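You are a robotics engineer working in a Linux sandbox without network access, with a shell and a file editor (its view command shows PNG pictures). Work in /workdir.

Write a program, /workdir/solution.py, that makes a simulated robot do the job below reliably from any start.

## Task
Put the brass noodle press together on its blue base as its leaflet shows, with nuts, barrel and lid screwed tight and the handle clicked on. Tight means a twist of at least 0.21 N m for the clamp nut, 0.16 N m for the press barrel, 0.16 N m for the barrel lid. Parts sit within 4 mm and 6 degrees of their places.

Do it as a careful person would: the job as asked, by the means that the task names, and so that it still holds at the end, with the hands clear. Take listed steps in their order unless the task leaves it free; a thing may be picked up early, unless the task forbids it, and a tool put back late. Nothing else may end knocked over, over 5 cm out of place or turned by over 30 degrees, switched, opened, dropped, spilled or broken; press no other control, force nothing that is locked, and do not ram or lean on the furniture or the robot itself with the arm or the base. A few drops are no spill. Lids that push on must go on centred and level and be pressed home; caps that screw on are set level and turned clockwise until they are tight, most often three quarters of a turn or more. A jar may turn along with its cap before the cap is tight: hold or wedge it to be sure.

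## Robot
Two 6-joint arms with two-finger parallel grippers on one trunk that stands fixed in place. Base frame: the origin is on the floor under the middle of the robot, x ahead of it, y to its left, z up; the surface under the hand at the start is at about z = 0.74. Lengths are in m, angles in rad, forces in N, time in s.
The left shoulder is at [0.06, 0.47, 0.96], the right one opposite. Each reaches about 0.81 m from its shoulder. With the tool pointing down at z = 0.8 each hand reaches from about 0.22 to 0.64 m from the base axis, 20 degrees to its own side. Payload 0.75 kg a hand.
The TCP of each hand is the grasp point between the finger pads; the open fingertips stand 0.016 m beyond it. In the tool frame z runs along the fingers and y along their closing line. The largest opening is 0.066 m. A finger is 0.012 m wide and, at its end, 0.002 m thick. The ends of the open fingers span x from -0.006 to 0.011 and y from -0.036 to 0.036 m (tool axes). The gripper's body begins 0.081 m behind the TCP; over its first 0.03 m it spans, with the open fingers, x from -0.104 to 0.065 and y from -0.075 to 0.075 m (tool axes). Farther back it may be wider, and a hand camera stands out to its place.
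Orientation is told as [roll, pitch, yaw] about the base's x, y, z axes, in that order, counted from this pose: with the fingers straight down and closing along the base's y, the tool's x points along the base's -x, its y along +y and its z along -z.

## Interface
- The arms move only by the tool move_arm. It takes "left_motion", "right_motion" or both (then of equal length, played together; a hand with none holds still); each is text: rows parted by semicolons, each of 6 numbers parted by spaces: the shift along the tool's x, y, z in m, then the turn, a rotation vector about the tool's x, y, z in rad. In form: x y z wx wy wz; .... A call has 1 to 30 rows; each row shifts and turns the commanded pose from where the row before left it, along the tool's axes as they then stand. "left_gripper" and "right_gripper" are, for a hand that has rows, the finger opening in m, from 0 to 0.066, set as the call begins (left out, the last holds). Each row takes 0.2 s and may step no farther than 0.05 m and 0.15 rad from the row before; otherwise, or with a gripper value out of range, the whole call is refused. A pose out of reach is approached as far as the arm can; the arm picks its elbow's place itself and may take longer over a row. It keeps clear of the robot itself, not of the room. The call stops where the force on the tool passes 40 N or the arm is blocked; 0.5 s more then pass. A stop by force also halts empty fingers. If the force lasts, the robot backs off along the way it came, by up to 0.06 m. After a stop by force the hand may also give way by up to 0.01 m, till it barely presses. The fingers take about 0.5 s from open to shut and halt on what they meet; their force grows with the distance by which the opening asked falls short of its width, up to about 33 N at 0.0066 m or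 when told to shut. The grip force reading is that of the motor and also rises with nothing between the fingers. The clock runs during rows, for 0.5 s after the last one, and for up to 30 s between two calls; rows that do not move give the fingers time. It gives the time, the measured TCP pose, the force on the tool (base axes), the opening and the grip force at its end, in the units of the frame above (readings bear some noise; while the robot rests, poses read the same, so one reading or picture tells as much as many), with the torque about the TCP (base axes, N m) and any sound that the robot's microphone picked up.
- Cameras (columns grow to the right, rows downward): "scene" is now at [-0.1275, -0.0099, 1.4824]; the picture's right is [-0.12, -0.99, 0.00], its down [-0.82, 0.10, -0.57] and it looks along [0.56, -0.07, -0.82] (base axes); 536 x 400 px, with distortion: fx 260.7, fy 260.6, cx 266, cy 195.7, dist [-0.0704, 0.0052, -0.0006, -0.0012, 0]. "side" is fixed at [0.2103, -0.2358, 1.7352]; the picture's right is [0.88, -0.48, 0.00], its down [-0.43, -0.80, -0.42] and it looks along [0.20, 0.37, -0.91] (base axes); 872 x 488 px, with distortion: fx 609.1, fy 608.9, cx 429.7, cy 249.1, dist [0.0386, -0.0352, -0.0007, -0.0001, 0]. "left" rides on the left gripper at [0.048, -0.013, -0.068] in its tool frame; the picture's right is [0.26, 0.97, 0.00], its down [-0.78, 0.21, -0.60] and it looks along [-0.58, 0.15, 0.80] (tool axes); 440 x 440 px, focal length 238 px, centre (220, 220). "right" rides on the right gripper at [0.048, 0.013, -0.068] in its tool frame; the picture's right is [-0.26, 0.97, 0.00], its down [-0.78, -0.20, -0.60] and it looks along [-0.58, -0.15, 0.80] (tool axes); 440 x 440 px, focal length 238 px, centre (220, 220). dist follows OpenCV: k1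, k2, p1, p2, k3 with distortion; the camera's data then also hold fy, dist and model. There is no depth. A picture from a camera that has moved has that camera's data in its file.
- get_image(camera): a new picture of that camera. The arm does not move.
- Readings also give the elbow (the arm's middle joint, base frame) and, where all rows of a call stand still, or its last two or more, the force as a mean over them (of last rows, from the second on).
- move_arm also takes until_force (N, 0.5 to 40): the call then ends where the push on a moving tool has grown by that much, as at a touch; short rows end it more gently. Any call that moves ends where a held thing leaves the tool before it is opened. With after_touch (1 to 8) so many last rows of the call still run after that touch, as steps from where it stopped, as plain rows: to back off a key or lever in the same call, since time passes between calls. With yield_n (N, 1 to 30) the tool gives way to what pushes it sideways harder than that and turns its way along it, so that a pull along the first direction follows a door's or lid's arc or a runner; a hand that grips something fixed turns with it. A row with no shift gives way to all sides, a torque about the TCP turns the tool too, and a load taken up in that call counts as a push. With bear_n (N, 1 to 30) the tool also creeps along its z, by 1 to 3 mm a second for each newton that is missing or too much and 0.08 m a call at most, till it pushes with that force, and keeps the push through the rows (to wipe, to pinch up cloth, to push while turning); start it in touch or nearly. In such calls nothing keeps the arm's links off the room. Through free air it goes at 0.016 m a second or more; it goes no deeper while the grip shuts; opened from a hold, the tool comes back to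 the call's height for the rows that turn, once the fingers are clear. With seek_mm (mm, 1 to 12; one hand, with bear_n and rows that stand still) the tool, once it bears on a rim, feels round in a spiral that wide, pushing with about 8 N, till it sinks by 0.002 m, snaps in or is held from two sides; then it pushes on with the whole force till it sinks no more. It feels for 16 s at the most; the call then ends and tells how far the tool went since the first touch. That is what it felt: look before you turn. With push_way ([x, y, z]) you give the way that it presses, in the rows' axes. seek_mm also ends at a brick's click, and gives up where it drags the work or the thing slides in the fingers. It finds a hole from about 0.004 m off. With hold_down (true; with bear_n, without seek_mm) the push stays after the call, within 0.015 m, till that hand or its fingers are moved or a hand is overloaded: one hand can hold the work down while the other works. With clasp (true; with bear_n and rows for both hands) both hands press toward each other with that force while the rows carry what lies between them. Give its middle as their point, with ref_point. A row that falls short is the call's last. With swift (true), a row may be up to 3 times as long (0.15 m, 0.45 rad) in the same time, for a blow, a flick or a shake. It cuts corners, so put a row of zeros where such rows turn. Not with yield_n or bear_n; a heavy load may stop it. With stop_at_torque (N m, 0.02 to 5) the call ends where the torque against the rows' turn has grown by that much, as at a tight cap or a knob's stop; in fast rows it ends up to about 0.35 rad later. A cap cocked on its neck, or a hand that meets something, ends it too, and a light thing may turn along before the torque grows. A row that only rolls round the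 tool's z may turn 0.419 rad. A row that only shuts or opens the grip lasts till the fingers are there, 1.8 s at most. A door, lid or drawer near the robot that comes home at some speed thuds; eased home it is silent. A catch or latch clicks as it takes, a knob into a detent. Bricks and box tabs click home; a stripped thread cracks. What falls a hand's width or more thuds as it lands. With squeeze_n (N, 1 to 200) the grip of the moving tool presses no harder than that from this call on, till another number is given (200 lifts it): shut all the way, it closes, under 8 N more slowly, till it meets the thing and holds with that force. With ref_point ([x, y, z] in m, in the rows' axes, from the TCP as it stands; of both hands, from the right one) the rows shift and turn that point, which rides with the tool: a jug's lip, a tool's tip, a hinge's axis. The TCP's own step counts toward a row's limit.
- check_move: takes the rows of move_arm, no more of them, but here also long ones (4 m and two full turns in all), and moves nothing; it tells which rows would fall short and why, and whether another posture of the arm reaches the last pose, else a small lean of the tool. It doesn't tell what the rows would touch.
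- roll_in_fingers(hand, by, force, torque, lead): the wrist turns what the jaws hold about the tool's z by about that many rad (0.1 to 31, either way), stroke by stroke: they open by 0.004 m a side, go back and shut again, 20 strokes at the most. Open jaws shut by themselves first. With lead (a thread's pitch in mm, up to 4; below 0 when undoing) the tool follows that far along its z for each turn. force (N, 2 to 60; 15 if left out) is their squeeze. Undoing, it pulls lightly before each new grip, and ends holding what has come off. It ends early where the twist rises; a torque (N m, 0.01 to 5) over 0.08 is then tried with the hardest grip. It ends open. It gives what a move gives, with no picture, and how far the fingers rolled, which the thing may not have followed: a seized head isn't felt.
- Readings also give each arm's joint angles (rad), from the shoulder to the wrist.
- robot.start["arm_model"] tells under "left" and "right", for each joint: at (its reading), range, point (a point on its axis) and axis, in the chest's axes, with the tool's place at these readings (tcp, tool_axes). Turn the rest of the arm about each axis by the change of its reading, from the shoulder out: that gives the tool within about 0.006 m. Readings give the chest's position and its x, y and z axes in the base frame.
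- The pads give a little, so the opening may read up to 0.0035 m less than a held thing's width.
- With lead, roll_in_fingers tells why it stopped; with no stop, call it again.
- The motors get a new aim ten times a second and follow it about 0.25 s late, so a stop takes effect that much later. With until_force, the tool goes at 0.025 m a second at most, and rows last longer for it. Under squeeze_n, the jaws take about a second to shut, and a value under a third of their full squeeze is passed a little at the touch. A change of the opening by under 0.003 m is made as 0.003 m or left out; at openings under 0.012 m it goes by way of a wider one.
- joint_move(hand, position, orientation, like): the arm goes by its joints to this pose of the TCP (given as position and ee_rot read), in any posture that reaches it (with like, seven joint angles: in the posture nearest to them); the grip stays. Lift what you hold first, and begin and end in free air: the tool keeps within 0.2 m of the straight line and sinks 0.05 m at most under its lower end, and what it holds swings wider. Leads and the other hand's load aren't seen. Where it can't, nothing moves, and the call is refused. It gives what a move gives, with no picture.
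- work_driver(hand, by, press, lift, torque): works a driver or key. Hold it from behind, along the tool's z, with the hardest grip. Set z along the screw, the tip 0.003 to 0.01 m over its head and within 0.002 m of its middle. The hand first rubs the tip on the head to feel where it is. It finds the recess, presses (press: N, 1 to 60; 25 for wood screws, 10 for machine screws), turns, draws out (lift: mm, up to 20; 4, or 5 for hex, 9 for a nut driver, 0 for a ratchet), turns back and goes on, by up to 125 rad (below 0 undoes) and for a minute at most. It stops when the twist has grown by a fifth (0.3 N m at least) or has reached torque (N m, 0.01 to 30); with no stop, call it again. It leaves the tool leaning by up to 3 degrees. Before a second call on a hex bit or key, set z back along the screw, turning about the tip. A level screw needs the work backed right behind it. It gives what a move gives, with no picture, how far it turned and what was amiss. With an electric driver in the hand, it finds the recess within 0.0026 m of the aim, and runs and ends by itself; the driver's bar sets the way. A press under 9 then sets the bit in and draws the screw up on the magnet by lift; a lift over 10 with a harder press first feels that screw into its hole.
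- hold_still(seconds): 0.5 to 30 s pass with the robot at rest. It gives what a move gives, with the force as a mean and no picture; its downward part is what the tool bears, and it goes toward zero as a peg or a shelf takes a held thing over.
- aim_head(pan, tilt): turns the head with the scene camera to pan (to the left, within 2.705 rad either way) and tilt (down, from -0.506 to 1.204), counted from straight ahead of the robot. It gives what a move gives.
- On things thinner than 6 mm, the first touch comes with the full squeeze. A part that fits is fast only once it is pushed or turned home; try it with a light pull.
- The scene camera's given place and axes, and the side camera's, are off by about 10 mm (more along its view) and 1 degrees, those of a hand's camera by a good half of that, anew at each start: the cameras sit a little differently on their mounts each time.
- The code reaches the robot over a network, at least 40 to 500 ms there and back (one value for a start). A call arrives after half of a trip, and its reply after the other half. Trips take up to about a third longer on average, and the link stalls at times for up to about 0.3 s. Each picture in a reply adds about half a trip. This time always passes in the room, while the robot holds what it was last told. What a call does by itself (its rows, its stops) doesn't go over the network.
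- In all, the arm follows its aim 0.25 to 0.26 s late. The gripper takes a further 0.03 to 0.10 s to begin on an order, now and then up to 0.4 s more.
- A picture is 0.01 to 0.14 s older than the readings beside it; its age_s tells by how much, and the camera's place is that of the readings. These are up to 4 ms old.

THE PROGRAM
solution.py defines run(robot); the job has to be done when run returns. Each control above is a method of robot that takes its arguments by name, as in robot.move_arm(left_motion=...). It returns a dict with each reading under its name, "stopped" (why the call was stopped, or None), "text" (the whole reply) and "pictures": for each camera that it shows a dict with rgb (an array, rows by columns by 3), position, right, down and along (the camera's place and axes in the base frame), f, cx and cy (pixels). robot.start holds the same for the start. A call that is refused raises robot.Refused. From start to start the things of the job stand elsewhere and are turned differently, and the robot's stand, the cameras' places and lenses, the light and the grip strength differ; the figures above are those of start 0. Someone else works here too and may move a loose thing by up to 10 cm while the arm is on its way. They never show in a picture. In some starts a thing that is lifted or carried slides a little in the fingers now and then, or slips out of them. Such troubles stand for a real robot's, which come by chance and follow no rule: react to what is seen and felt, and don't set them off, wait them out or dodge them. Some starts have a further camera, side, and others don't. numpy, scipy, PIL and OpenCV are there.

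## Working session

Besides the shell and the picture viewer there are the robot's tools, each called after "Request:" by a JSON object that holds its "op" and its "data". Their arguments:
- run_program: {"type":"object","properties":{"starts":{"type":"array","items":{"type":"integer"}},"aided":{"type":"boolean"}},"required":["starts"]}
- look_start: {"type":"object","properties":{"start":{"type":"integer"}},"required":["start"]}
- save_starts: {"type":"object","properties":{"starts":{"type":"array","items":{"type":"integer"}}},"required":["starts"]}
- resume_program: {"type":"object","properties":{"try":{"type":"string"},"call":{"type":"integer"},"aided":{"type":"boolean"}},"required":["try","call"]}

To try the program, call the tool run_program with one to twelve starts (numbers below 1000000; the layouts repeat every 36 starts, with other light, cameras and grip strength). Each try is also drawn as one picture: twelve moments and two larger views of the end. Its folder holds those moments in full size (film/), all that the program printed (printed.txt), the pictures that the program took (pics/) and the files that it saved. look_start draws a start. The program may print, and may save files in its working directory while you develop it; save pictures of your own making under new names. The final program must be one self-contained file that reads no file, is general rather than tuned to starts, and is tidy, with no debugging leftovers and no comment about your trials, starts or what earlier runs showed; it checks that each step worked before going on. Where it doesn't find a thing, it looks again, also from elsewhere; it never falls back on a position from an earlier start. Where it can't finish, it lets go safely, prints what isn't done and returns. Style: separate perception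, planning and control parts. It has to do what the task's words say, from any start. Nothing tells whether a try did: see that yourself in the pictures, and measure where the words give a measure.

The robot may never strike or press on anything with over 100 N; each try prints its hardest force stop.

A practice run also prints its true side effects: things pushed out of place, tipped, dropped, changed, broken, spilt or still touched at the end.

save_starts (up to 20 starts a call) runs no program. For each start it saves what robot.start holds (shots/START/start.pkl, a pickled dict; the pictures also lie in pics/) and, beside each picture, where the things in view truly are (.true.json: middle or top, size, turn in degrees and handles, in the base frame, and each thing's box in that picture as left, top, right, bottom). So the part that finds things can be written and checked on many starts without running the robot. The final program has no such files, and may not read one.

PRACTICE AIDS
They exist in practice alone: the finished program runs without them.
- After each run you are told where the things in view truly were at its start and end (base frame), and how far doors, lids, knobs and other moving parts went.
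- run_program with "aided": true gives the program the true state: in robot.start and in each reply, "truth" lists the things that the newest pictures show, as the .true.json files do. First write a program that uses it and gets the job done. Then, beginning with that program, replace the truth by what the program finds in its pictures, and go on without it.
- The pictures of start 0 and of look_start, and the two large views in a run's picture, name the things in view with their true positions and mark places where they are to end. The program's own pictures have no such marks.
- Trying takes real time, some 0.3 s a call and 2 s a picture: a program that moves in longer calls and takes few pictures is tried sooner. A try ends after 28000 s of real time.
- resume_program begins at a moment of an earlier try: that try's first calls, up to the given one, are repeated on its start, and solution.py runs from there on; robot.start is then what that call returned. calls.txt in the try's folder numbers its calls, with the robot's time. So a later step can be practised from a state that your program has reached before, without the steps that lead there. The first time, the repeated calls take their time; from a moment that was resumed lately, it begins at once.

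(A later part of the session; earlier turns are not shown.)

```bash
cd /workdir && cat src/c_vision.py
```

```text
# ======================================================================================
# Perception: pictures, and an estimate of where hands and things truly are
# ======================================================================================

EDGE_LEVEL = 0.035
OPPONENT_COLOURS = np.array([[0.33, 0.34, 0.33], [0.8, -0.8, 0], [0.4, 0.4, -0.8]], np.float32)


def sample(image, uv, method=cv2.INTER_LINEAR):
    """Image values at pixel positions of any array shape."""
    flat = np.asarray(uv, np.float32).reshape(-1, 2)
    grid = np.zeros((-(-max(len(flat), 1) // 1024) * 1024, 2), np.float32)
    grid[:len(flat)] = flat
    values = cv2.remap(image, grid.reshape(-1, 1024, 2), None, method)
    return values.reshape(len(grid), -1)[:len(flat)].reshape(uv.shape[:-1] + image.shape[2:])


def edge_tensor(rgb):
    """Per pixel, the products xx, 2xy, yy of colour gradients relative to the brightness."""
    smooth = cv2.GaussianBlur(rgb.astype(np.float32), (0, 0), 0.7)
    level = cv2.GaussianBlur(smooth.mean(2), (0, 0), 3)[..., None] + 25
    colours = smooth @ OPPONENT_COLOURS.T
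    gx, gy = cv2.Scharr(colours, -1, 1, 0) / 32 / level, cv2.Scharr(colours, -1, 0, 1) / 32 / level
    return np.dstack([(gx * gx).sum(2), 2 * (gx * gy).sum(2), (gy * gy).sum(2)])


def across(tensor, normal):
    """Squared edge strength across the given normals."""
    nx, ny = normal[..., 0], normal[..., 1]
    return np.maximum(tensor[..., 0] * nx * nx + tensor[..., 1] * nx * ny + tensor[..., 2] * ny * ny, 0)


class View:
    """One picture with its camera."""

    def __init__(self, picture):
        self.rgb = np.asarray(picture["rgb"])
        self.camera = pose(orthonormal(np.c_[picture["right"], picture["down"], picture["along"]]), picture["position"])
        self.focal = picture["f"]
        self.centre = np.array([picture["cx"], picture["cy"]]) - 0.5
        self.distortion = picture.get("dist")
        self.tensor = edge_tensor(self.rgb)
        self.soft_tensor = cv2.GaussianBlur(self.tensor, (0, 0), 0.9)
        self.usable = np.zeros(self.rgb.shape[:2], np.uint8)
        self.usable[3:-3, 3:-3] = 1
        self.hand = self.joints = None

    def pixels(self, local):
        ray = local[..., :2] / np.maximum(local[..., 2:], 1e-3)
        if self.distortion is not None:
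            r2 = np.minimum((ray * ray).sum(-1, keepdims=True), 3.0)
            ray = ray * (1 + self.distortion[0] * r2 + self.distortion[1] * r2 * r2)
        return np.clip(ray * self.focal + self.centre, -9999, 9999)

    def project(self, points):
        return self.pixels(apply(inverse(self.camera), points))

    def sees(self, uv):
        return sample(self.usable, uv, cv2.INTER_NEAREST) > 0

    def trace(self, points, tangents):
        """Pixels, normals and lengths of edge samples given in the camera's axes."""
        uv = self.pixels(points)
        along = (self.pixels(points + tangents * 0.05) - uv) * 20
        return uv, unit(along[..., ::-1] * (-1, 1)), np.linalg.norm(along, axis=-1)

    def mask(self, points):
        """Leaves out the part of the picture that a convex body covers."""
        local = apply(inverse(self.camera), points)
        local = local[local[:, 2] > 3 * MM]
        if len(local) > 2:
            hull = cv2.convexHull(np.round(self.pixels(local)).astype(np.int32))
            cv2.fillConvexPoly(self.usable, hull, 0)
            cv2.polylines(self.usable, [hull], True, 0, 7)

    def match(self, uv, normals, spread):
        """For each edge sample, the offset to the likeliest edge in the picture and its weight."""
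        offsets = np.linspace(-1, 1, 21 if spread < 1.6 else 41) * max(2.5, 2.5 * spread)
        tensor = sample(self.tensor, uv[:, None] + normals[:, None] * offsets[:, None], cv2.INTER_CUBIC)
        power = across(tensor, normals[:, None])
        level = np.sqrt(power)
        left, middle, right = level[:, :-2], level[:, 1:-1], level[:, 2:]
        odds = ((middle >= left) & (middle > right)) * middle ** 2 / (middle ** 2 + EDGE_LEVEL ** 2)
        odds = odds * np.exp(-0.5 * (offsets[1:-1] / spread) ** 2)
        best = (np.arange(len(uv)), odds.argmax(1))
        fine = (left - right)[best] / (2 * (left - 2 * middle + right)[best] - 1e-9)
        offset = offsets[1:-1][best[1]] + np.clip(fine, -0.5, 0.5) * (offsets[1] - offsets[0])
        return offset, odds[best] ** 2 / (odds.sum(1) + 0.1)

    def support(self, edges, shifts):
        """How well the picture bears out edges at each of many shifts: the sum and its greatest possible value."""
        back = inverse(self.camera)
        local = moved_edges(back, edges)
        _, normals, lengths = self.trace(local[:, :3], local[:, 3:6])
        uv = self.pixels(local[None, :, :3] + (shifts @ back[:3, :3].T)[:, None])
        tensor = sample(self.soft_tensor, uv)
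        power = across(tensor, normals)
        power = np.maximum(power - 1.5 * (tensor[..., 0] + tensor[..., 2] - power), 0)
        weights = self.sees(uv) * (np.minimum(lengths, 6) * edges[:, 6])
        return (weights * power / (power + EDGE_LEVEL ** 2)).sum(1), weights.sum(1)


def finger_cutout(views):
    """A picture that is light wherever any view shows something lighter or more colourful than the fingers."""
    light = np.max([2.0 * view.rgb.max(2) - view.rgb.min(2) for view in views], 0).astype(np.float32)
    light = cv2.GaussianBlur(light, (0, 0), 0.8) / np.median(light[:len(light) // 4])
    return np.dstack([np.interp(light, (0.45, 0.75), (40, 220)).astype(np.float32)] * 3)


class Thing:
    """A thing's pose, kept relative to the table, a hand or another thing."""

    def __init__(self, name, block):
        self.name, self.kind, self.block = name, name.split()[0], block
        self.shape = SHAPES[self.kind]
        self.parent, self.local = None, None
        self.match = self.seen = 0.0
        self.missed = False

    @property
    def known(self):
        return self.local is not None and (self.parent is None or self.parent.known)

    @property
    def held(self):
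        return isinstance(self.parent, HandModel)

    def pose(self, change=None):
        local = self.local if change is None else nudged(self.local, change[self.block])
        return local if self.parent is None else self.parent.pose(change) @ local

    def unknowns(self):
        own = list(range(self.block.start, self.block.stop))
        return own + (self.parent.unknowns() if self.parent else [])

    @property
    def place(self):
        return self.pose()[:3, 3]


class HandModel:
    """How a hand and its camera truly lie, given what the motors read.

    Its values: joint offsets (6), give of shoulder and elbow under the arm's weight (2), pose of the
    arm's foot (6), what these leave unexplained near the present posture (6), the camera's mount (6).
    """
    known = True
    LOCAL = slice(14, 20)
    LOCAL_SPREAD = np.r_[[0.25 * DEG] * 3, [1.2 * MM] * 3]
    SPREAD = np.r_[np.array([0.5, 0.8, 0.8, 1.5, 1.8, 3.5]) * DEG, 0.012, 0.02, 0.4 * DEG, 0.4 * DEG, 1e-5,
                   6 * MM, 4 * MM, 5 * MM, LOCAL_SPREAD, [0.5 * DEG] * 3, [7 * MM] * 3]

    def __init__(self, hand, start, block):
        self.name, self.block = hand, block
        self.values = np.zeros(len(self.SPREAD))
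        self.joints = self.seen_at = joints_for(hand, read_pose(start, hand))
        self.opening = start[hand + "_width"]
        self.given_mount = inverse(read_pose(start, hand)) @ View(start["pictures"][hand]).camera

    def _values(self, change):
        return self.values if change is None else self.values + change[self.block]

    def true_pose(self, joints, change=None):
        v = self._values(change)
        q = joints + v[:6]
        q[1:3] += v[6:8] * gravity_levers(joints)
        foot = SHOULDER[self.name]
        T = pose(rot(v[8:11]), foot + v[11:14]) @ shifted(forward(self.name, q), -foot)
        return nudged(T, v[self.LOCAL])

    def joints_to_reach(self, T, rounds=3):
        aim = T
        for _ in range(rounds):
            aim = nudged(aim, twist_between(self.true_pose(joints_for(self.name, aim)), T))
        return joints_for(self.name, aim)

    def pose(self, change=None):
        return self.true_pose(self.joints, change)

    def mount(self, change=None):
        return nudged(self.given_mount, self._values(change)[20:])

    def camera(self, change=None):
        return self.pose(change) @ self.mount(change)

    def unknowns(self):
        return list(range(self.block.start, self.block.stop))


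def on_table_spread(shift, turn=0.0, rise=0.0):
    return np.maximum([0, 0, turn, shift, shift, rise], 1e-4)


class World:
    """One Kalman filter over both hand models and the poses of all things, fed by edges in pictures."""

    def __init__(self, start, names):
        size = len(HandModel.SPREAD)
        self.hands = {h: HandModel(h, start, slice(i * size, (i + 1) * size)) for i, h in enumerate(HANDS)}
        self.things = {n: Thing(n, slice(2 * size + 6 * i, 2 * size + 6 * i + 6))
                       for i, n in enumerate(names)}
        self.cov = np.diag(np.r_[HandModel.SPREAD, HandModel.SPREAD, np.zeros(6 * len(names))] ** 2)
        self.table = None

    def __getitem__(self, name):
        return self.things[name]

    def known(self):
        return [t for t in self.things.values() if t.known]

    def put(self, thing, T, spread, parent=None):
        """Starts a thing's estimate anew at world pose T; `spread` is in its parent's axes."""
        thing.parent, thing.missed = parent, False
        thing.local = T.copy() if parent is None else inverse(parent.pose()) @ T
        self.cov[thing.block, :] = self.cov[:, thing.block] = 0
        self.loosen(thing, spread)

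    def loosen(self, thing, spread):
        self.cov[thing.block, thing.block] += np.diag(np.asarray(spread) ** 2)

    def jacobian(self, function, unknowns):
        base, J = function(None), np.zeros((6, len(self.cov)))
        for i in set(unknowns):
            change = np.zeros(len(self.cov))
            change[i] = 1e-4
            J[:, i] = twist_between(base, function(change)) / 1e-4
        return J

    def _age(self, hand):
        """What was learnt near the last posture fades as the arm moves on."""
        keep = np.exp(-0.01 - (norm((hand.joints - hand.seen_at) * (1, 1, 1, 1, 1, 0.4)) / 0.8))
        local = slice(hand.block.start + hand.LOCAL.start, hand.block.start + hand.LOCAL.stop)
        hand.values[hand.LOCAL] *= keep
        self.cov[local, :] *= keep
        self.cov[:, local] *= keep
        self.cov[local, local] += np.diag((1 - keep ** 2) * hand.LOCAL_SPREAD ** 2)
        hand.seen_at = hand.joints

    def _solve(self, info, pull, change):
        gain = np.linalg.solve(np.eye(len(info)) + self.cov @ info, self.cov)
        return gain @ (pull + info @ change), (gain + gain.T) / 2

    def _accept(self, change, cov):
        for hand in self.hands.values():
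            hand.values = hand.values + change[hand.block]
        for thing in self.known():
            thing.local = nudged(thing.local, change[thing.block])
        self.cov = cov

    def view_from(self, hand, picture):
        self._age(hand)
        view = View(picture)
        view.camera, view.hand, view.joints = hand.camera(), hand, hand.joints
        for side in (-1, 1):
            view.mask(apply(hand.pose(), finger_points(hand.opening, side)))
        return view

    def shift_hand(self, view, by):
        """Takes it that the hand of a view lies elsewhere, by about so much."""
        shift = np.array(view.hand.unknowns()[view.hand.LOCAL][3:])
        view.hand.values[shift - view.hand.block.start] += by
        self.cov[shift, shift] += (norm(by) / 2) ** 2
        view.camera = view.hand.camera()

    def refit(self, views, things):
        """Fits things and cameras to earlier pictures once more."""
        for view in views:
            now, view.hand.joints = view.hand.joints, view.joints
            self._age(view.hand)
            self.update(view, things)
            view.hand.joints = now

    def hidden(self, view, points, skip=None, change=None):
        """Which points lie behind known things."""
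        hidden = np.zeros(len(points), bool)
        for other in self.known():
            if other is not skip and len(points):
                back = inverse(other.pose(change))
                eye, there = apply(back, view.camera[:3, 3]), apply(back, points)
                off_ray = np.linalg.norm(np.cross(unit(there - eye), eye), axis=1)
                if off_ray.min() < np.hypot(other.shape.radius, other.shape.height):
                    hidden |= other.shape.hides(there, eye)
        return hidden

    def visible_edges(self, view, shape, T, skip=None, change=None):
        """The edges of a shape at pose T that neither it nor other known things hide, in world axes."""
        eye = apply(inverse(T), view.camera[:3, 3])
        edges = shape.edges(eye)
        edges = moved_edges(T, edges[~shape.hides(edges[:, :3], eye)])
        return edges[~self.hidden(view, edges[:, :3], skip, change)]

    @staticmethod
    def _edge_equations(view, edges, origin, spread):
        """Normal equations for the twist of edges about `origin`, their match and their length in view."""
        back = inverse(view.camera)
        local = moved_edges(back, edges)
        uv, normals, lengths = view.trace(local[:, :3], local[:, 3:6])
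        keep = view.sees(uv) & (local[:, 2] > 0.02)
        if keep.sum() < 6:
            return np.zeros((6, 6)), np.zeros(6), 0.0, 0.0
        local, edges, uv, normals = local[keep], edges[keep], uv[keep], normals[keep]
        offset, match = view.match(uv, normals, spread)
        slope = np.c_[normals, -(normals * local[:, :2]).sum(1) / local[:, 2]] * view.focal / local[:, 2:3]
        slope = slope @ back[:3, :3]
        J = np.c_[np.cross(edges[:, :3] - origin, slope), slope]
        share = np.minimum(lengths[keep], 6) * edges[:, 6]
        weights = match * share / 4 / spread ** 2
        return J.T @ (J * weights[:, None]), J.T @ (weights * offset), match @ share / share.sum(), share.sum()

    def _fit(self, view, things, change, spreads):
        hand = view.hand
        camera_twist = self.jacobian(hand.camera, hand.unknowns())
        twists = {}
        for thing in things:
            lever = np.eye(6)
            lever[3:, :3] = np.cross(thing.place - hand.camera()[:3, 3], np.eye(3))
            twists[thing] = self.jacobian(thing.pose, thing.unknowns()) - lever @ camera_twist
        for spread in spreads:
            view.camera = hand.camera(change)
            info, pull = np.zeros_like(self.cov), np.zeros(len(self.cov))
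            for thing in things:
                T = thing.pose(change)
                edges = self.visible_edges(view, thing.shape, T, thing, change)
                H, b, thing.match, thing.seen = self._edge_equations(view, edges, T[:3, 3], spread)
                info += twists[thing].T @ H @ twists[thing]
                pull += twists[thing].T @ b
            change, cov = self._solve(info, pull, change)
        return change, cov

    def update(self, view, things, guesses=(), spread=3.0, least=0.3):
        """Fits things to a picture, starting from `guesses` (thing, pose); returns those that matched."""
        start = np.zeros(len(self.cov))
        for thing, T in guesses:
            parent = np.eye(4) if thing.parent is None else thing.parent.pose(start)
            start[thing.block] = twist_between(thing.local, inverse(parent) @ T)
        spreads = np.r_[np.geomspace(spread, 1.0, 3 + int(2 * spread)), 1.0]
        things = list(things)
        while things:
            change, cov = self._fit(view, things, start, spreads)
            good = [t for t in things if t.match > least and t.seen > 25]
            if all(t in good or t.seen == 0 for t in things):
                self._accept(change, cov)
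                things = good
                break
            things = good
        view.camera = view.hand.camera()
        return things

    def calibrate_mount(self, hand, pictures):
        """Finds where the camera sits on its hand from the outline of the open fingers; returns the match."""
        edges, views = finger_edges(hand.opening), [View(picture) for picture in pictures]
        cutout = View(pictures[0] | {"rgb": finger_cutout(views)})
        local = moved_edges(inverse(hand.mount()), edges)
        uv, normals, _ = cutout.trace(local[:, :3], local[:, 3:6])
        middles = np.repeat([half.mean(0) for half in np.split(uv, 2)], len(uv) // 2, 0)
        normals *= np.sign(((uv - middles) * normals).sum(1))[:, None]
        steps = np.arange(-20, 21) * MM
        shifts = np.stack(np.meshgrid(steps, steps, 1.5 * steps[::2]), -1).reshape(-1, 3)
        uv = cutout.pixels(local[None, :, :3] - shifts[:, None])
        outside, inside = (sample(cutout.rgb[..., 0], np.clip(uv + side * normals, 0, len(cutout.rgb) - 1))
                           for side in (4, -4))
        change = np.zeros(len(self.cov))
        change[hand.block][23:] = hand.mount()[:3, :3] @ shifts[(outside - inside).sum(1).argmax()]
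        twist = -self.jacobian(hand.mount, hand.unknowns())
        for spread in (4, 3, 2, 1.5, 1, 1, 1):
            equations = []
            for view in views if spread == 1 else [cutout]:
                view.camera = hand.mount(change)
                equations.append(self._edge_equations(view, edges, view.camera[:3, 3], spread))
            H, b, match, _ = (np.mean(terms, 0) for terms in zip(*equations))
            change, cov = self._solve(4 * twist.T @ H @ twist, 4 * twist.T @ b, change)
        self._accept(change, cov)
        return match

    def search(self, views, shape, T, reach, turn=0.0, skip=None, frame=None):
        """The score and pose that fit best near T, shifted in the xy plane of `frame` and turned about its z."""
        frame = pose(p=shape.middle(T)) if frame is None else frame
        step = max(1.6 * min(norm(v.camera[:3, 3] - frame[:3, 3]) / v.focal for v in views), reach / 32)
        steps = np.arange(-int(reach / step) - 1, int(reach / step) + 2) * step
        shifts = np.stack(np.meshgrid(steps, steps, [0.0]), -1).reshape(-1, 3) @ frame[:3, :3].T
        count = min(int(turn * max(shape.radius, shape.height / 2) / step / 1.3), 12)
        best = (-1.0, T)
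        for angle in np.linspace(-turn, turn, 2 * count + 1) if count else [0.0]:
            turned = spun(frame, angle) @ inverse(frame) @ T
            found, possible = 0.0, 0.0
            for view in views:
                edges = self.visible_edges(view, shape, turned, skip)
                if len(edges):
                    stride = 1 + len(edges) // 150
                    a, b = view.support(edges[::stride], shifts)
                    found, possible = found + a * stride, possible + b * stride
            score = found / (possible + np.max(possible) * 0.1 + 20)
            if np.max(score) > best[0]:
                best = (float(np.max(score)), shifted(turned, shifts[np.argmax(score)]))
        return best
```

```bash
cd /workdir && cat src/c_w_find.py
```

```text
# ======================================================================================
# Perception: finding things whose place is not known
# ======================================================================================

PARTS = ("base", "dish", "bridge", "nut 1", "nut 2", "die", "barrel", "plunger", "lid", "handle")
LOOK_ALIKES = ("spreader", "cap", "knob")
BYSTANDERS = ("leaflet", "stand") + LOOK_ALIKES
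IN_HAND_SPREAD = np.r_[1.5 * DEG, 2.5 * DEG, 1.5 * DEG, 1.2 * MM, 0.5 * MM, 1.2 * MM]
SEATED_SPREAD = np.r_[[1.5 * DEG] * 3, [1.2 * MM] * 3]
LYING = {"barrel": pose(rot_y(96 * DEG), (0, 0, 31.6 * MM)), "plunger": pose(rot_y(96 * DEG), (0, 0, 18.5 * MM))}


def has_tint(rgb, tint):
    """Which colours are of a tint; glare passes for brass too."""
    red, green, blue = np.moveaxis(np.log(rgb.astype(float) + 6), -1, 0)
    warm, yellow, glare = red - green, green - blue, rgb[..., 1] > 243
    return {"grey": (np.abs(warm) < 0.12) & (np.abs(yellow) < 0.15),
            "brass": (yellow > 0.11) & (yellow > 1.85 * warm) | glare,
            "wood": (warm > 0.08) & (yellow > warm * 0.8) & (yellow < 0.45),
            "blue": (warm < -0.06) & (yellow < -0.05),
            "cool": (warm < 0.05) & (yellow < 0.03),
            "red": (warm > 0.3) & (yellow < 0.2)}[tint]


def blue_plate(view):
    """The pose of the patch of blue on the table that is as large as the press's base, or None."""
    step = 3 * MM
    grid = np.stack(np.meshgrid(np.arange(0.15, 0.85, step), np.arange(-0.55, 0.55, step), [TABLE + 0.015]), -1)[:, :, 0]
    uv = view.project(grid)
    blue = (has_tint(sample(view.rgb, uv), "blue") & view.sees(uv)).astype(np.uint8)
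    blue = cv2.morphologyEx(cv2.morphologyEx(blue, cv2.MORPH_CLOSE, np.ones((5, 5))), cv2.MORPH_OPEN, np.ones((3, 3)))
    count, labels, stats, _ = cv2.connectedComponentsWithStats(blue)
    misfit = np.abs(np.log(stats[1:, cv2.CC_STAT_AREA] * step ** 2 / (0.2 * 0.123)))
    if count < 2 or misfit.min() > 0.6:
        return None
    (x, y), (a, b), angle = cv2.minAreaRect((grid[labels == 1 + misfit.argmin()][:, :2] / MM).astype(np.float32))
    return pose(rot_z((angle + (90 if a < b else 0)) * DEG), (x * MM, y * MM, TABLE))


class Sweep:
    """The level edges that several views show, laid onto a grid over the table."""
    STEP = 2 * MM

    def __init__(self, views, low, high):
        self.views, self.levels = views, {}
        axes = [np.arange(a, b, self.STEP) for a, b in zip(low, high)]
        self.grid = np.stack(np.meshgrid(*axes, [TABLE], indexing="ij"), -1)[:, :, 0].astype(np.float32)

    def level(self, height):
        """Per cell at this height, edge strength as a complex number whose angle is twice the edge's."""
        if height not in self.levels:
            total, weights = np.zeros(self.grid.shape[:2], np.complex64), np.full(self.grid.shape[:2], 0.5)
            for view in self.views:
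                uv = view.project(self.grid + UP * height)
                near = view.sees(uv) & (np.linalg.norm(self.grid - view.camera[:3, 3], axis=-1) < 0.55)
                (ux, vx), (uy, vy) = (np.gradient(uv, axis=i)[near].T for i in (0, 1))
                a, b, c = sample(view.soft_tensor, uv[near]).T
                xx, yy = a * ux * ux + b * ux * vx + c * vx * vx, a * uy * uy + b * uy * vy + c * vy * vy
                xy = 2 * a * ux * uy + b * (ux * vy + uy * vx) + 2 * c * vx * vy
                weight = np.minimum(np.abs(ux * vy - uy * vx), 5)
                total[near] += weight * (yy - xx - 1j * xy) / (xx + yy + 1e-12) * (a + c) / (a + c + EDGE_LEVEL ** 2)
                weights[near] += weight
            self.levels[height] = total / weights
        return self.levels[height]

    def scores(self, shape, T):
        """For each cell, how well the level edges of a shape at T, shifted there, are borne out."""
        eye = apply(inverse(T), shape.middle(T) + 0.5 * UP)
        edges = shape.edges(eye)
        edges = moved_edges(T, edges[~shape.hides(edges[:, :3], eye)])
        edges = edges[np.abs(unit(edges[:, 3:6])[:, 2]) < 0.4]
        edges = edges[::1 + len(edges) // 70]
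        tangents = edges[:, 3] + 1j * edges[:, 4]
        shares = edges[:, 6] * np.abs(tangents)
        factors = np.complex64(shares / shares.sum() * np.exp(-2j * np.angle(tangents)))
        score = np.zeros(self.grid.shape[:2], np.complex64)
        for factor, point in zip(factors, edges[:, :3]):
            cell = np.round(point[:2] / self.STEP).astype(int)
            here, there = (tuple(slice(max(0, d), max(0, n + min(0, d))) for d, n in zip(sign * cell, score.shape))
                           for sign in (-1, 1))
            score[here] += factor * self.level(round(point[2] / (3 * MM)) * 3 * MM)[there]
        return score.real

    def candidates(self, shape, rest, yaws, count):
        """The likeliest poses of a shape that rests on the table as given, turned by any of `yaws`."""
        poses = [pose(rot_z(yaw)) @ rest for yaw in yaws]
        best, which = np.full(self.grid.shape[:2], -1.0), np.zeros(self.grid.shape[:2], int)
        for i, T in enumerate(poses):
            score = self.scores(shape, T)
            which[score > best] = i
            best = np.maximum(best, score)
        peaks = np.argwhere((best == cv2.dilate(best, np.ones((13, 13)))) & (best > 0.12))
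        peaks = peaks[np.argsort(-best[tuple(peaks.T)])[:count]]
        return [shifted(poses[which[i, j]], self.grid[i, j]) for i, j in peaks]


def resting_ways(kind):
    """The ways in which a thing may rest on the table: its pose there and the turns to try."""
    shape = SHAPES[kind]
    if kind == "leaflet":
        return [(np.eye(4), np.arange(-120, -59, 1.5) * DEG)]
    ways = [(np.eye(4), np.arange(0, shape.period, 5 * MM / shape.radius) if shape.period else [0.0])]
    if kind in LYING:
        ways.append((LYING[kind], np.arange(0, 360, 5) * DEG))
    return ways


class Finder:
    """Finds things in views, and follows the parts from picture to picture."""

    def __init__(self, world):
        self.world = world

    def parts(self):
        return [t for t in self.world.known() if t.name in PARTS]

    def colours(self, view, shape, T, skip):
        """The colours at the visible points of a shape's patch."""
        points = apply(T, shape.patch[~shape.hides(shape.patch, apply(inverse(T), view.camera[:3, 3]))])
        uv = view.project(points[~self.world.hidden(view, points, skip)])
        return sample(view.rgb, uv[view.sees(uv)])

    def tint_share(self, views, shape, T, skip):
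        counts = [(has_tint(c, shape.tint).sum(), len(c)) for c in (self.colours(v, shape, T, skip) for v in views)]
        right, seen = np.array([1 / norm(v.camera[:3, 3] - T[:3, 3]) ** 2 for v in views]) @ counts
        return right / (seen + 1e-6)

    def is_free(self, shape, T):
        """Whether a shape at T keeps out of all known things."""
        def pierces(a, A, b, B):
            points = apply(inverse(B) @ A, np.vstack([a.fixed_edges[:, :3], a.patch, a.filling]))
            return np.min([s.distance(points) for s in b.solids]) < -0.9 * MM
        return not any(pierces(shape, T, t.shape, t.pose()) or pierces(t.shape, t.pose(), shape, T)
                       for t in self.world.known())

    @staticmethod
    def best_views(views, shape, T, count=6):
        def worth(view):
            local = shape.outline(inverse(view.camera) @ T)
            return (view.sees(view.pixels(local)) / (local * local).sum(1)).mean()
        return [v for v in sorted(views, key=worth, reverse=True)[:count] if worth(v) > 0]

    def rate(self, views, shape, T, reach, skip=None):
        """Refines a likely pose; returns its score, from edges and tint, and the better pose."""
        views = self.best_views(views, shape, T)
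        if not views:
            return 0.0, T
        turn = min(reach, 0.012) / max(shape.radius, shape.height) if shape.period or not is_upright(T) else 0.0
        score, T = self.world.search(views, shape, T, reach, turn, skip)
        return score * min(1.0, self.tint_share(views, shape, T, skip) / 0.7), T

    def offers(self, sweep, kind, shape, level=0.0):
        """Likely poses of a thing that stands `level` over the table, with their scores."""
        for rest, yaws in resting_ways(kind):
            for T in sweep.candidates(shape, raised(rest, level), yaws, 5 if len(yaws) > 1 else 12):
                if kind == "base" or self.is_free(shape, T):
                    yield self.rate(sweep.views, shape, T, 0.03 if kind == "leaflet" else 5 * MM)

    def find(self, things, views, low, high, least, level=0.0):
        """Gives places to the unknown things that the views show in a box, standing `level` over the table."""
        things = [t for t in things if not t.known]
        sweep = Sweep(views, low, high)
        offers = [(score, T, kind) for kind in sorted({t.kind for t in things})
                  for score, T in self.offers(sweep, kind, SHAPES[kind], level)]
        for score, T, kind in sorted(offers, key=lambda offer: 0.12 * (offer[2] in BYSTANDERS) - offer[0]):
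            thing = next((t for t in things if t.kind == kind and not t.known), None)
            if thing and score > least and self.is_free(thing.shape, T):
                self.world.put(thing, T, on_table_spread(2.5 * MM, 2 * DEG, 2 * MM if level else 0))

    def find_on_table(self, things, views, low, high):
        """Takes the plain things first, and the faint ones once these have set the cameras right."""
        alike = [t for t in map(self.world.things.get, LOOK_ALIKES)
                 if not t.known or np.all((t.place[:2] > low) & (t.place[:2] < high))]
        for least in (0.6, 0.45):
            for thing in alike:
                thing.local = None
            self.find(things + alike, views, low, high, least)
            self.world.refit(views, [t for t in self.parts() if not t.missed])

    def find_press(self, views):
        """Finds the base anew, with what is built on it, near where it was."""
        base = self.world["base"]
        last, on_it = base.pose(), [t for t in self.parts() if t.parent is base]
        base.local = None
        sweep = Sweep(views, last[:2, 3] - 0.24, last[:2, 3] + 0.24)
        press = base.shape.joined([(t.shape, t.local) for t in on_it])
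        score, T = max([self.rate(views, press, last, 0.012), *self.offers(sweep, "base", press)], key=lambda offer: offer[0])
        base.local = last
        if score > 0.4:
            self.world.put(base, spun(T, np.pi * (T[:3, 0] @ last[:3, 0] < 0)), on_table_spread(2.5 * MM, 2 * DEG))
            self.world.refit(views, [t for t in self.parts() if not t.missed])

    def outline_table(self, views, low, high):
        """Notes how far the table reaches: over the wood that the views agree on, and under all things."""
        grid = Sweep(views, low, high).grid[::3, ::3]
        votes = np.zeros((2,) + grid.shape[:2])
        for view in views:
            uv = view.project(grid)
            seen = view.sees(uv) & (np.linalg.norm(grid - view.camera[:3, 3], axis=-1) < 0.55)
            votes += seen & has_tint(sample(view.rgb, uv), "wood"), seen
        wood = cv2.morphologyEx(np.uint8(votes[0] >= np.maximum(2, 0.8 * votes[1])), cv2.MORPH_OPEN, np.ones((5, 5)))
        feet = np.vstack([t.shape.outline(t.pose()) for t in self.parts()])
        self.world.table = cv2.convexHull(np.float32(np.vstack([grid[wood > 0], feet])[:, :2]))

    def align(self, view, thing, reach, turn):
        """Fits a camera whose pose may be far off to one thing; tells whether that worked."""
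        _, T = self.world.search([view], thing.shape, thing.pose(), reach, turn, thing)
        return bool(self.world.update(view, [thing], [(thing, T)], 4 + 40 * reach, least=0.45))

    def _guess_in_hand(self, view, thing):
        """Where a held thing lies if it has slid or swung between the pads, else None."""
        frame = view.hand.pose() @ pose(rot_x(np.pi / 2), PINCH)
        near, _ = self.world.search([view], thing.shape, thing.pose(), 1.5 * MM, 2 * DEG, thing, frame)
        far, T = self.world.search([view], thing.shape, thing.pose(), 0.013 + 0.12 * thing.shape.height, 20 * DEG, thing, frame)
        return T if far > max(1.35 * near, 0.4) else None

    def _catch_camera(self, view, things):
        """Shifts a hand's estimate if its picture shows all that stands still displaced alike."""
        edges = np.vstack([np.zeros((0, 7))] + [self.world.visible_edges(view, t.shape, t.pose(), t) for t in things])
        edges = edges[view.sees(view.project(edges[:, :3]))]
        if len(edges) < 30:
            return
        step = 2 * np.percentile(np.linalg.norm(edges[:, :3] - view.camera[:3, 3], axis=1), 25) / view.focal
        edges = edges[::1 + len(edges) // 200]

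        def best(count):
            steps = np.arange(-count, count + 1) * step
            shifts = np.stack(np.meshgrid(steps, steps, steps[count % 3::3]), -1).reshape(-1, 3) @ view.camera[:3, :3].T
            found, possible = view.support(edges, shifts)
            score = found / (0.5 * (possible + possible.max()) + 20)
            return score.max(), shifts[score.argmax()]

        near, _ = best(1)
        if near < 0.45:
            far, shift = best(min(int(0.009 / step) + 1, 16))
            if far > max(0.45, 1.3 * near):
                self.world.shift_hand(view, -shift)

    def follow(self, view):
        """Updates the parts from a picture, and marks those that aren't where they were."""
        world, parts, base = self.world, self.parts(), self.world["base"]
        world.loosen(base, on_table_spread(0.15 * MM, 0.05 * DEG))
        for thing in parts:
            if thing.parent is view.hand:
                world.loosen(thing, IN_HAND_SPREAD / 2)
                T = self._guess_in_hand(view, thing)
                if T is not None:
                    world.put(thing, T, IN_HAND_SPREAD * 1.5, view.hand)
        gone = [t for t in parts if t.missed or self.is_absent(view, t)]
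        self._catch_camera(view, [t for t in parts if t not in gone and not t.held])
        matched = world.update(view, [t for t in parts if t not in gone])

        def unseen(things, length):
            near = [t for t in things if norm(t.place - view.camera[:3, 3]) < 0.3]
            return sum(t.seen for t in near) > length and not any(t in matched for t in things)

        base.missed |= base in gone or unseen([base] + [t for t in parts if t.parent is base], 500)
        for thing in parts:
            if thing.parent is None and thing is not base and (thing in gone or unseen([thing], 150)):
                thing.missed = not self.confirm(view, thing, thing.pose(), on_table_spread(2 * MM, 2 * DEG))

    def is_absent(self, view, thing):
        """Whether the bare table shows where a thing is thought to be."""
        colours = self.colours(view, thing.shape, thing.pose(), thing)
        return (len(colours) > 12 and norm(thing.place - view.camera[:3, 3]) < 0.35
                and has_tint(colours, thing.shape.tint).mean() < 0.15 and has_tint(colours, "wood").mean() > 0.5)

    def confirm(self, view, thing, T, spread, parent=None, reach=0.012):
        """Looks for a thing close to T; if it is there, its estimate starts anew from the picture."""
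        turn = reach / max(thing.shape.radius, thing.shape.height) if thing.shape.period or not is_upright(T) else 0.0
        score, T = self.world.search([view], thing.shape, T, reach, turn, thing)
        tints = has_tint(self.colours(view, thing.shape, T, thing), thing.shape.tint)
        if score < (0.55 if len(tints) > 8 and tints.mean() < 0.4 else 0.4):
            return False
        self.world.put(thing, T, spread, parent)
        self.world.update(view, [t for t in self.parts() if not t.missed], spread=2.0)
        return thing.match > 0.3

    def find_seated(self, views, part, upright, leaning):
        """Looks for a part on the press, near the best of some poses; leaning ones must fit clearly better."""
        views = self.best_views(views, part.shape, upright[0])

        def best(poses):
            offers = [self.world.search(views, part.shape, T, 4 * MM, 0, part) for T in poses]
            return max(offers, key=lambda offer: offer[0])

        if not views:
            return False
        score, T = best(upright)
        if score < 0.55:
            score, T = max((1.2 * score, T), best(leaning), key=lambda offer: offer[0])
        return any(self.confirm(view, part, T, SEATED_SPREAD, self.world["base"], 4 * MM) for view in views)
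```

```bash
cd /workdir && cat src/d_plan.py
```

```text
# ======================================================================================
# Planning: grasps, strokes and paths that are in reach and clear of things
# ======================================================================================

WRIST_REACH = 0.603
SPIN_STEP = 10 * DEG
TILTS = np.arange(-45, 48, 7.5) * DEG
APPROACH = 0.035
EASY = 5.0
SNUG, LOOSE = (2.8 * MM, 4 * DEG, 2.5 * MM), (7 * MM, 15 * DEG, 6 * MM)
BEAM_CORNER, BEAM_ROOM = np.array([0.159, 0.825]), 0.029


class Seat:
    """Where a part belongs on the base, by the heights of its underside in mm.

    It comes to rest at `rests` and is screwed or pressed from there to `home`. Over `clear` it is free
    of the press. On its way down it passes `gates`: each a height and the part whose middle it has
    to meet there. It sinks the last `drop` by itself. `play` is how far aside, aslant and above its
    seat it may seem to sit.
    """

    def __init__(self, home, rests, gates, x=0.0, pitch=0.0, drop=0.0, clear=0.0, play=LOOSE):
        self.home, self.rests, self.x, self.pitch, self.drop = np.array([home, rests, x, pitch, drop]) * MM
        self.gates = [(height * MM, guide) for height, guide in gates]
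        self.clear = max(clear * MM, self.gates[0][0])
        self.clicks, self.play = home < rests and not pitch, play


SEATS = {
    "dish": Seat(17, 17, [(21, "base")], drop=2.5, play=SNUG),
    "bridge": Seat(85, 85, [(109, "base")], drop=4, play=SNUG),
    "nut 1": Seat(95, 104, [(109, "base")], x=-POST_X, pitch=1.25),
    "nut 2": Seat(95, 104, [(109, "base")], x=POST_X, pitch=1.25),
    "die": Seat(95, 95, [(101.7, "bridge")], drop=2, play=SNUG),
    "barrel": Seat(97, 101, [(111, "bridge")], pitch=2),
    "plunger": Seat(111, 111, [(192, "barrel")], drop=5),
    "lid": Seat(180, 184, [(225.5, "barrel"), (192, "barrel")], pitch=2, clear=237.5),
    "handle": Seat(225, 230.5, [(237.5, "lid")]),
}


class Grasp:
    """A tool pose in a thing's own frame; `tilt` leans the fingers about their closing line."""

    def __init__(self, width, opening, height, tilt, yaw=0.0, aside=0.0, floor=0.0, cost=0.0):
        R = rot_z(yaw) @ rot_y(-tilt) @ TOOL_DOWN
        tip_depth = -((finger_points(0, 1) - PINCH) @ R[2]).min()
        point = rot_z(yaw) @ (0, aside * MM, max(height * MM, floor * MM + tip_depth + 1.8 * MM))
        self.tool = pose(R, point - R @ PINCH)
        self.width, self.opening, self.cost = width * MM, opening * MM, cost
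        self.body = gripper_points(self.opening)

    def as_held(self, thing):
        """This grasp as it has turned out for a thing in the hand."""
        actual = copy.copy(self)
        actual.tool = inverse(thing.local)
        return actual


@functools.cache
def grasps_for(kind, lying):
    if lying:
        width, opening, heights = {"barrel": (44.4, 66, (48, 36, 60, 72)), "plunger": (10.8, 30, (40, 60))}[kind]
        return [Grasp(width, opening, h, t, floor=-np.inf, cost=abs(h - heights[0]) / 40)
                for h in heights for t in np.r_[-135:-40:9, 45:136:9] * DEG]
    if kind == "dish":
        return [Grasp(2, 22, 14, t, aside=50.7 * s) for t in TILTS for s in (-1, 1)]
    if kind == "bridge":
        return ([Grasp(58, 66, 5, t) for t in TILTS]
                + [Grasp(50.6, 64, 13, t, yaw * DEG, floor=8.5, cost=1.5)
                   for t in TILTS[3:-2] for yaw in (-50, -25, 25, 50)])
    if kind == "handle":
        return [Grasp(28, 46, 17, t, yaw * DEG, cost=abs(yaw) / 50) for t in TILTS for yaw in (0, -25, 25)]
    if kind == "plunger":
        piston_unseen = np.interp(TILTS / DEG, (-30, -15, 22, 30, 45), (1, 0, 0, 1, 7))
        return [Grasp(10.8, 34, 100, t, cost=cost) for t, cost in zip(TILTS, piston_unseen)]
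    width, opening, height = {"nut": (29.5, 44, 8.5), "die": (40.8, 55, 12), "barrel": (44.4, 64, 76),
                              "lid": (55.6, 66, 10)}[kind]
    return [Grasp(width, opening, height, t) for t in TILTS]


def alike_poses(shape, T):
    """The poses in which a thing looks as it does at T, clockwise."""
    if not is_upright(T):
        level = np.arctan2(-T[2, 1], -T[2, 0])
        return [spun(T, level + side + roll * DEG) for side in (0, np.pi) for roll in (0, -15, 15, -30, 30, -42, 42)]
    return [spun(T, -a) for a in np.arange(0, 2 * np.pi - 1e-6, shape.period or SPIN_STEP)]


class Stance:
    """A tool pose with its joints, how awkward it is, and how far it can turn a thing clockwise."""

    def __init__(self, tool=None, joints=None, cost=np.inf):
        self.tool, self.joints, self.cost, self.stroke = tool, joints, cost, 0.0


class Place:
    """A pose of a thing that is approached from `rise` above, with the best stance for each way to hold it."""

    def __init__(self, planner, thing, T, rise=APPROACH, seat=None):
        self.planner, self.thing, self.T, self.rise, self.seat = planner, thing, T, rise, seat
        self.obstacles, self.itself = planner.obstacles(thing), [(thing.shape, inverse(T))]
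        self.stance = functools.cache(self._best_stance)

    def _best_stance(self, hand, grasp):
        ring = [self.planner.stance(hand, T @ grasp.tool, grasp.body, self) for T in alike_poses(self.thing.shape, self.T)]
        if self.seat and self.seat.pitch:
            for first, stance in enumerate(ring):
                for a, b in itertools.pairwise(ring[first:] + ring[:first]):
                    if max(a.cost, b.cost) == np.inf or np.abs(a.joints - b.joints).max() > 0.6:
                        break
                    stance.stroke += SPIN_STEP
            for stance in ring:
                stance.cost = stance.cost / 2 + (150 * DEG / (stance.stroke + 25 * DEG)) ** 2
        return min(ring, key=lambda s: s.cost)


class Move:
    """One hand takes a thing at `start` with a grasp, and brings it to `goal`."""

    def __init__(self, cost, hand=None, grasp=None, start=None, goal=None):
        self.cost, self.hand, self.grasp, self.start, self.goal = cost, hand, grasp, start, goal


class Planner:
    def __init__(self, world):
        self.world = world
        self.imagined, self.failed = {}, []

    @contextlib.contextmanager
    def imagining(self, poses):
        """Plans as if things stood at these poses, or were gone where the pose is None."""
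        before, self.imagined = self.imagined, self.imagined | poses
        try:
            yield
        finally:
            self.imagined = before

    def obstacles(self, skip=None):
        poses = {t: self.imagined.get(t, t.pose()) for t in self.world.known() if t is not skip}
        return [(t.shape, inverse(T)) for t, T in poses.items() if T is not None]

    @staticmethod
    def gap(points, room, obstacles):
        least = np.inf
        for shape, back in obstacles:
            local = apply(back, points)
            near = (np.hypot(local[:, 0], local[:, 1]) < shape.radius + 0.06) & (local[:, 2] < shape.height + 0.06)
            if near.any():
                least = min(least, (shape.distance(local[near]) - room[near]).min())
        return least

    def clearance(self, hand, joints, body, obstacles):
        """The least gap from the forearm and a `body` of points in tool axes to things, the table and the robot's beam."""
        elbow, wrist, tool = arm_links(hand.name, joints)
        beam = np.linalg.norm(np.maximum(apply(tool, body[0])[:, ::2] - BEAM_CORNER, 0), axis=1).min() - BEAM_ROOM
        points = np.vstack([apply(hand.true_pose(joints), body[0]), np.linspace(wrist, elbow, 8)])
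        room = np.r_[body[1], np.full(8, 0.035)]
        return min(beam, (points[:, 2] - TABLE - room).min(), self.gap(points, room, obstacles))

    @staticmethod
    def strain(hand, joints):
        """How near a posture is to the ends of the arm's reach and of its joints."""
        slack = WRIST_REACH - norm(arm_links(hand.name, joints)[1] - SHOULDER[hand.name])
        if slack < 0.005 or joints[2] > 2.55 or not within_limits(joints, 0.07):
            return np.inf
        return (max(0, 0.03 - slack) / 0.018) ** 2 + (max(0, 0.65 - joints[4]) / 0.25) ** 2 + 0.1 * joints[3] ** 2

    def stance(self, hand, tool, body, place):
        """Rates a tool pose at a place."""
        if norm(tool[:3, 3] - HAND_LENGTH * tool[:3, 2] - SHOULDER[hand.name]) > WRIST_REACH + 0.015:
            return Stance()
        low = hand.joints_to_reach(tool, rounds=1)
        if self.strain(hand, low) == np.inf:
            return Stance()
        high = hand.joints_to_reach(withdrawn(tool, place.rise), rounds=1)
        cost = max(self.strain(hand, low), self.strain(hand, high))
        if cost == np.inf or np.abs(high - low).max() > 0.6 + 6 * place.rise:
            return Stance()
        if min(self.clearance(hand, q, body, place.obstacles + place.itself) for q in (low, high)) <= 0:
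            return Stance()
        gap = min(self.gap(apply(withdrawn(tool, by), body[0]), body[1], place.obstacles + place.itself)
                  for by in (0, place.rise / 2))
        cost += (angle_between(tool[:3, 2], -UP) / (32 * DEG)) ** 2 + 1.5 * max(0, 1 - gap / 0.006) ** 2 + 0.02 * low[5] ** 2
        for other, T in self.failed:
            off = twist_between(T, tool)
            cost += 1.5 * (other is hand) * max(0, 1 - norm(off[:3]) / (40 * DEG) - norm(off[3:]) / 0.08)
        return Stance(tool, low, cost)

    def viewpoint(self, hand, point, turn):
        """Joint angles from which a hand's camera sees a point well clear of the fingers, or None."""
        bearing = heading(point - SHOULDER[hand.name])
        body, obstacles = gripper_points(OPEN), self.obstacles()
        for lean, back in sorted(itertools.product(range(6), range(4)), key=sum):
            R = rot_z(bearing) @ rot_y(-10 * DEG * lean) @ rot_z(MIRROR[hand.name] * turn) @ TOOL_DOWN
            joints = hand.joints_to_reach(pose(R, point - R @ (-0.02, 0, 0.22 + 0.04 * back)))
            if self.strain(hand, joints) < EASY and self.clearance(hand, joints, body, obstacles) > 0.025:
                return joints
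        return None

    def seat_pose(self, name, height):
        return self.world["base"].pose() @ pose(p=(SEATS[name].x, 0, height))

    def centred_pose(self, name, height, guide=None):
        """A part's pose at a height over its seat, centred on a guide: that of its last gate if none is given."""
        T, guide = self.seat_pose(name, height), self.world[guide or SEATS[name].gates[-1][1]]
        if guide.name != "base":
            T[:2, 3] = apply(guide.pose(), (0, 0, guide.shape.height))[:2]
        return T

    def seated_poses(self, name):
        """The poses in which a part may be found on its seat: first the upright ones, then those that lean."""
        seat = SEATS[name]
        heights = np.linspace(seat.rests, seat.home, 1 + int((seat.rests - seat.home) / (1.7 * MM)))
        leans = [pose(rot(rot_z(way)[0] * angle), UP * angle * 0.01)
                 for angle in (5 * DEG, 10 * DEG) for way in np.arange(8) * np.pi / 4]
        turns = np.arange(0, np.pi, 6 * DEG) if seat.clicks else [0.0]
        return ([spun(self.centred_pose(name, height), turn) for height in heights for turn in turns],
                [self.centred_pose(name, seat.rests) @ lean for lean in leans])

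    def seat_place(self, part):
        seat = SEATS[part.name]
        return Place(self, part, self.seat_pose(part.name, seat.rests), seat.clear - seat.rests + 0.008, seat)

    def transfer(self, thing, start, goal, bound=np.inf):
        """The cheapest move of a thing between two places, if it costs less than `bound`."""
        best = Move(bound)
        for hand in self.world.hands.values():
            for grasp in grasps_for(thing.kind, not (is_upright(start.T) and is_upright(goal.T))):
                cost = grasp.cost + start.stance(hand, grasp).cost
                if cost < best.cost:
                    cost += goal.stance(hand, grasp).cost
                    if cost < best.cost:
                        best = Move(cost, hand, grasp, start, goal)
        return best if best.hand else Move(np.inf)

    def room_at(self, thing, T, obstacles):
        """The room round a thing that is put on the table at T; none if it comes near the table's edge."""
        points = thing.shape.outline(T)[::3]
        if any(cv2.pointPolygonTest(self.world.table, (float(x), float(y)), True) < 0.015 for x, y, _ in points):
            return 0.0
        points = np.vstack([points, apply(T, thing.shape.filling)])
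        return min(self.gap(points, np.zeros(len(points)), obstacles), 0.05)

    def free_spots(self, thing, near, rests, count=30):
        """Poses on the table, spread apart, where a thing can rest as in one of `rests`; near and roomy ones first."""
        rated, spots, obstacles = [], [], self.obstacles(thing)
        for x, y in itertools.product(near[0] + np.arange(-0.24, 0.25, 0.015), near[1] + np.arange(-0.3, 0.31, 0.015)):
            for rest in rests:
                T = shifted(rest, np.r_[np.array([x, y]) - thing.shape.middle(rest)[:2], TABLE])
                room = self.room_at(thing, T, obstacles)
                if room > 0.012:
                    rated.append((norm((x, y) - near[:2]) - 3 * room, T))
        for _, T in sorted(rated, key=lambda r: r[0]):
            if all(norm((T - other)[:3, 3]) > 0.035 or norm((T - other)[:3, :3]) > 0.1 for other in spots):
                spots.append(T)
                if len(spots) == count * len(rests):
                    break
        return spots

    @staticmethod
    def rest_like(thing, T):
        """How a thing rests on the table if it is put down much as it is turned at T."""
        return pose(levelled(T)[:3, :3]) if is_upright(T) else pose(rot_z(heading(T[:3, 2]))) @ LYING[thing.kind]

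    def _first_move(self, part, stop_cost):
        """The first move on the cheapest way to a part's seat, with up to two stops on the table."""
        here, seat = Place(self, part, part.pose()), self.seat_place(part)
        lying = not is_upright(here.T)
        best = Move(np.inf) if lying else self.transfer(part, here, seat)
        total, enough = best.cost, stop_cost + EASY + (stop_cost + EASY) * lying
        if total < enough or not self._can_take(part, here, np.inf):
            return best
        midway = np.array([0.5 * here.T[0, 3] + 0.15, 0.4 * (here.T[1, 3] + seat.T[1, 3])])
        yaws = [heading(midway - s[:2]) for s in SHOULDER.values()] + [heading(here.T[:3, 0])]
        for T in self.free_spots(part, midway, [pose(rot_z(yaw)) for yaw in (yaws if part.shape.period else [0.0])]):
            standing = Place(self, part, T)
            rest = stop_cost + self.transfer(part, standing, seat, total - stop_cost).cost
            if rest < total:
                first = self.transfer(part, here, standing, total - rest)
                ways = [(first.cost + rest, first)]
                for laid in self._laid_towards_shoulders(part, T) if lying else []:
                    first = self.transfer(part, here, laid, total - rest - stop_cost)
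                    if first.hand:
                        second = self.transfer(part, laid, standing, total - rest - stop_cost - first.cost)
                        ways.append((first.cost + stop_cost + second.cost + rest, first))
                total, best = min(ways + [(total, best)], key=lambda way: way[0])
            if total < enough:
                break
        return best

    def _laid_towards_shoulders(self, part, spot):
        for shoulder in SHOULDER.values():
            T = pose(rot_z(heading(shoulder - spot[:3, 3]))) @ LYING[part.kind]
            T = shifted(T, spot[:3, 3] - part.shape.middle(T) * (1, 1, 0))
            if self.room_at(part, T, self.obstacles(part)) > 0.012:
                yield Place(self, part, T)

    def _can_take(self, part, place, bound):
        return any(place.stance(hand, grasp).cost < bound
                   for grasp in grasps_for(part.kind, not is_upright(place.T)) for hand in self.world.hands.values())

    def _stays_in_reach(self, part, T):
        """Whether a part at T can be taken once the press is built up as far as it will be by then."""
        earlier = itertools.takewhile(lambda name: name != part.name, SEATS)
        with self.imagining({self.world[name]: self.seat_pose(name, SEATS[name].home) for name in earlier}):
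            return self._can_take(part, Place(self, part, T), 1.5 * EASY)

    def _moves_aside(self, part):
        here = Place(self, part, part.pose())
        if self._can_take(part, here, np.inf):
            for T in self.free_spots(part, part.place - (0.08, 0, 0), [self.rest_like(part, here.T)], 50):
                move = self.transfer(part, here, Place(self, part, T), 2 * EASY)
                if move.hand and self._stays_in_reach(part, T):
                    yield move

    def next_move(self, part, stop_cost):
        """The next move towards seating a part; it shifts another part if that is in the way or will be shut in."""
        later = [self.world[name] for name in list(SEATS)[list(SEATS).index(part.name) + 1:]]
        later = [t for t in later if t.known and t.parent is None]
        for other in later:
            if not self._stays_in_reach(other, other.pose()):
                for move in self._moves_aside(other):
                    return move
        move = self._first_move(part, stop_cost)
        if move.hand:
            return move
        for other in sorted(later, key=lambda t: min(norm(t.place - part.place), norm(t.place[:2] - (0.35, 0))))[:4]:
            with self.imagining({other: None}):
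                helps = self._first_move(part, 4 * EASY).hand
            for move in itertools.islice(self._moves_aside(other), 12) if helps else []:
                with self.imagining({other: move.goal.T}):
                    if self._first_move(part, 4 * EASY).hand:
                        return move
        raise Trouble("no hand can bring the %s to its seat" % part.name)

    def way_down(self, thing, hand, grasp):
        """A free place on the table where a hand can leave the thing that it holds."""
        T = thing.pose()

        def cost(place):
            return (place.stance(hand, grasp).cost + 4 * norm((place.T - T)[:2, 3])
                    - 30 * self.room_at(thing, place.T, place.obstacles))

        spots = self.free_spots(thing, T[:3, 3], [self.rest_like(thing, T)], 60)
        best = min((Place(self, thing, spot) for spot in spots), key=cost, default=None)
        if best is None or cost(best) == np.inf:
            raise Trouble("there is no room to put down the %s" % thing.name)
        return best

    def hold_in_place(self, part, turn=0.0):
        """The best way to take hold of a part that is turned so on its seat, all the way home."""
        seat = SEATS[part.name]
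        T = spun(self.seat_pose(part.name, seat.home), turn)
        place = Place(self, part, T, seat.rests - seat.home + 0.012, seat)
        moves = [Move(grasp.cost + place.stance(hand, grasp).cost, hand, grasp, place)
                 for hand in self.world.hands.values() for grasp in grasps_for(part.kind, False)]
        best = min(moves, key=lambda move: move.cost)
        if best.cost == np.inf:
            raise Trouble("no hand can get at the %s" % part.name)
        return best

    @staticmethod
    def joint_path(waypoints):
        path = []
        for a, b in zip(waypoints, waypoints[1:]):
            count = int(np.abs((b - a) * (4.5, 4, 3, 1.1, 1.4, 1)).max() / 0.14) + 1
            path += list(np.linspace(a, b, count + 1)[1:]) + [b]
        return path[:-1]

    def detours(self, hand, ends, lowest):
        """Ways between two postures by their via points: low ones first, then those drawn in to the shoulder."""
        start, goal = (forward(hand.name, q)[2, 3] for q in ends)
        heights = np.arange(max(lowest, min(start, goal)), TABLE + 0.45, 0.035)
        for inward, height in itertools.product((0, 0.1, 0.2), heights if len(heights) else [min(start, goal)]):
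            for second in sorted({height, max(height, goal + 0.035)}):
                vias = [self.displaced(hand, q, UP * max(0, rise))
                        for q, rise in zip(ends, (height - start, second - goal)) if rise > 0 or inward]
                if inward:
                    vias[1:1] = [self.displaced(hand, q, rot_z(MIRROR[hand.name] * q[0]) @ (-inward, 0, 0)) for q in vias]
                yield vias

    def route(self, hand, goal, body, obstacles, lowest, room=0.02):
        """Joint angles from the present posture to `goal`, as low as keeps clear of things, but over `lowest`."""
        ends, best = [hand.joints, goal], (-np.inf, None)
        end_gaps = [(self.clearance(hand, q, body, obstacles), forward(hand.name, q)[:3, 3]) for q in ends]
        floor = min([0] + [gap for gap, _ in end_gaps])
        for vias in self.detours(hand, ends, lowest):
            path, spare = self.joint_path([ends[0]] + vias + [goal]), np.inf
            for q in path:
                tip = forward(hand.name, q)[:3, 3]
                needed = min([room] + [gap - 0.001 + 0.15 * norm(tip - end) for gap, end in end_gaps])
                spare = min(spare, self.clearance(hand, q, body, obstacles) - max(needed, floor))
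                if spare < best[0]:
                    break
            if spare >= 0:
                return path
            best = max(best, (spare, path), key=lambda b: b[0])
        if best[0] < -0.5 * room:
            raise Trouble("no clear way for the %s hand" % hand.name)
        return best[1]

    @staticmethod
    def displaced(hand, joints, by):
        """Joint angles that shift the tool, as nearly as the arm can."""
        q = joints_for(hand.name, shifted(forward(hand.name, joints), by))
        if q[2] < 0.55:
            q[1] -= (0.55 - q[2]) / 2
            q[2] = 0.55
        if np.abs(q - joints)[3:].max() > 1.0:
            q[3:] = joints[3:]
        return np.clip(q, JOINT_LOW + 0.05, JOINT_HIGH - 0.05)
```

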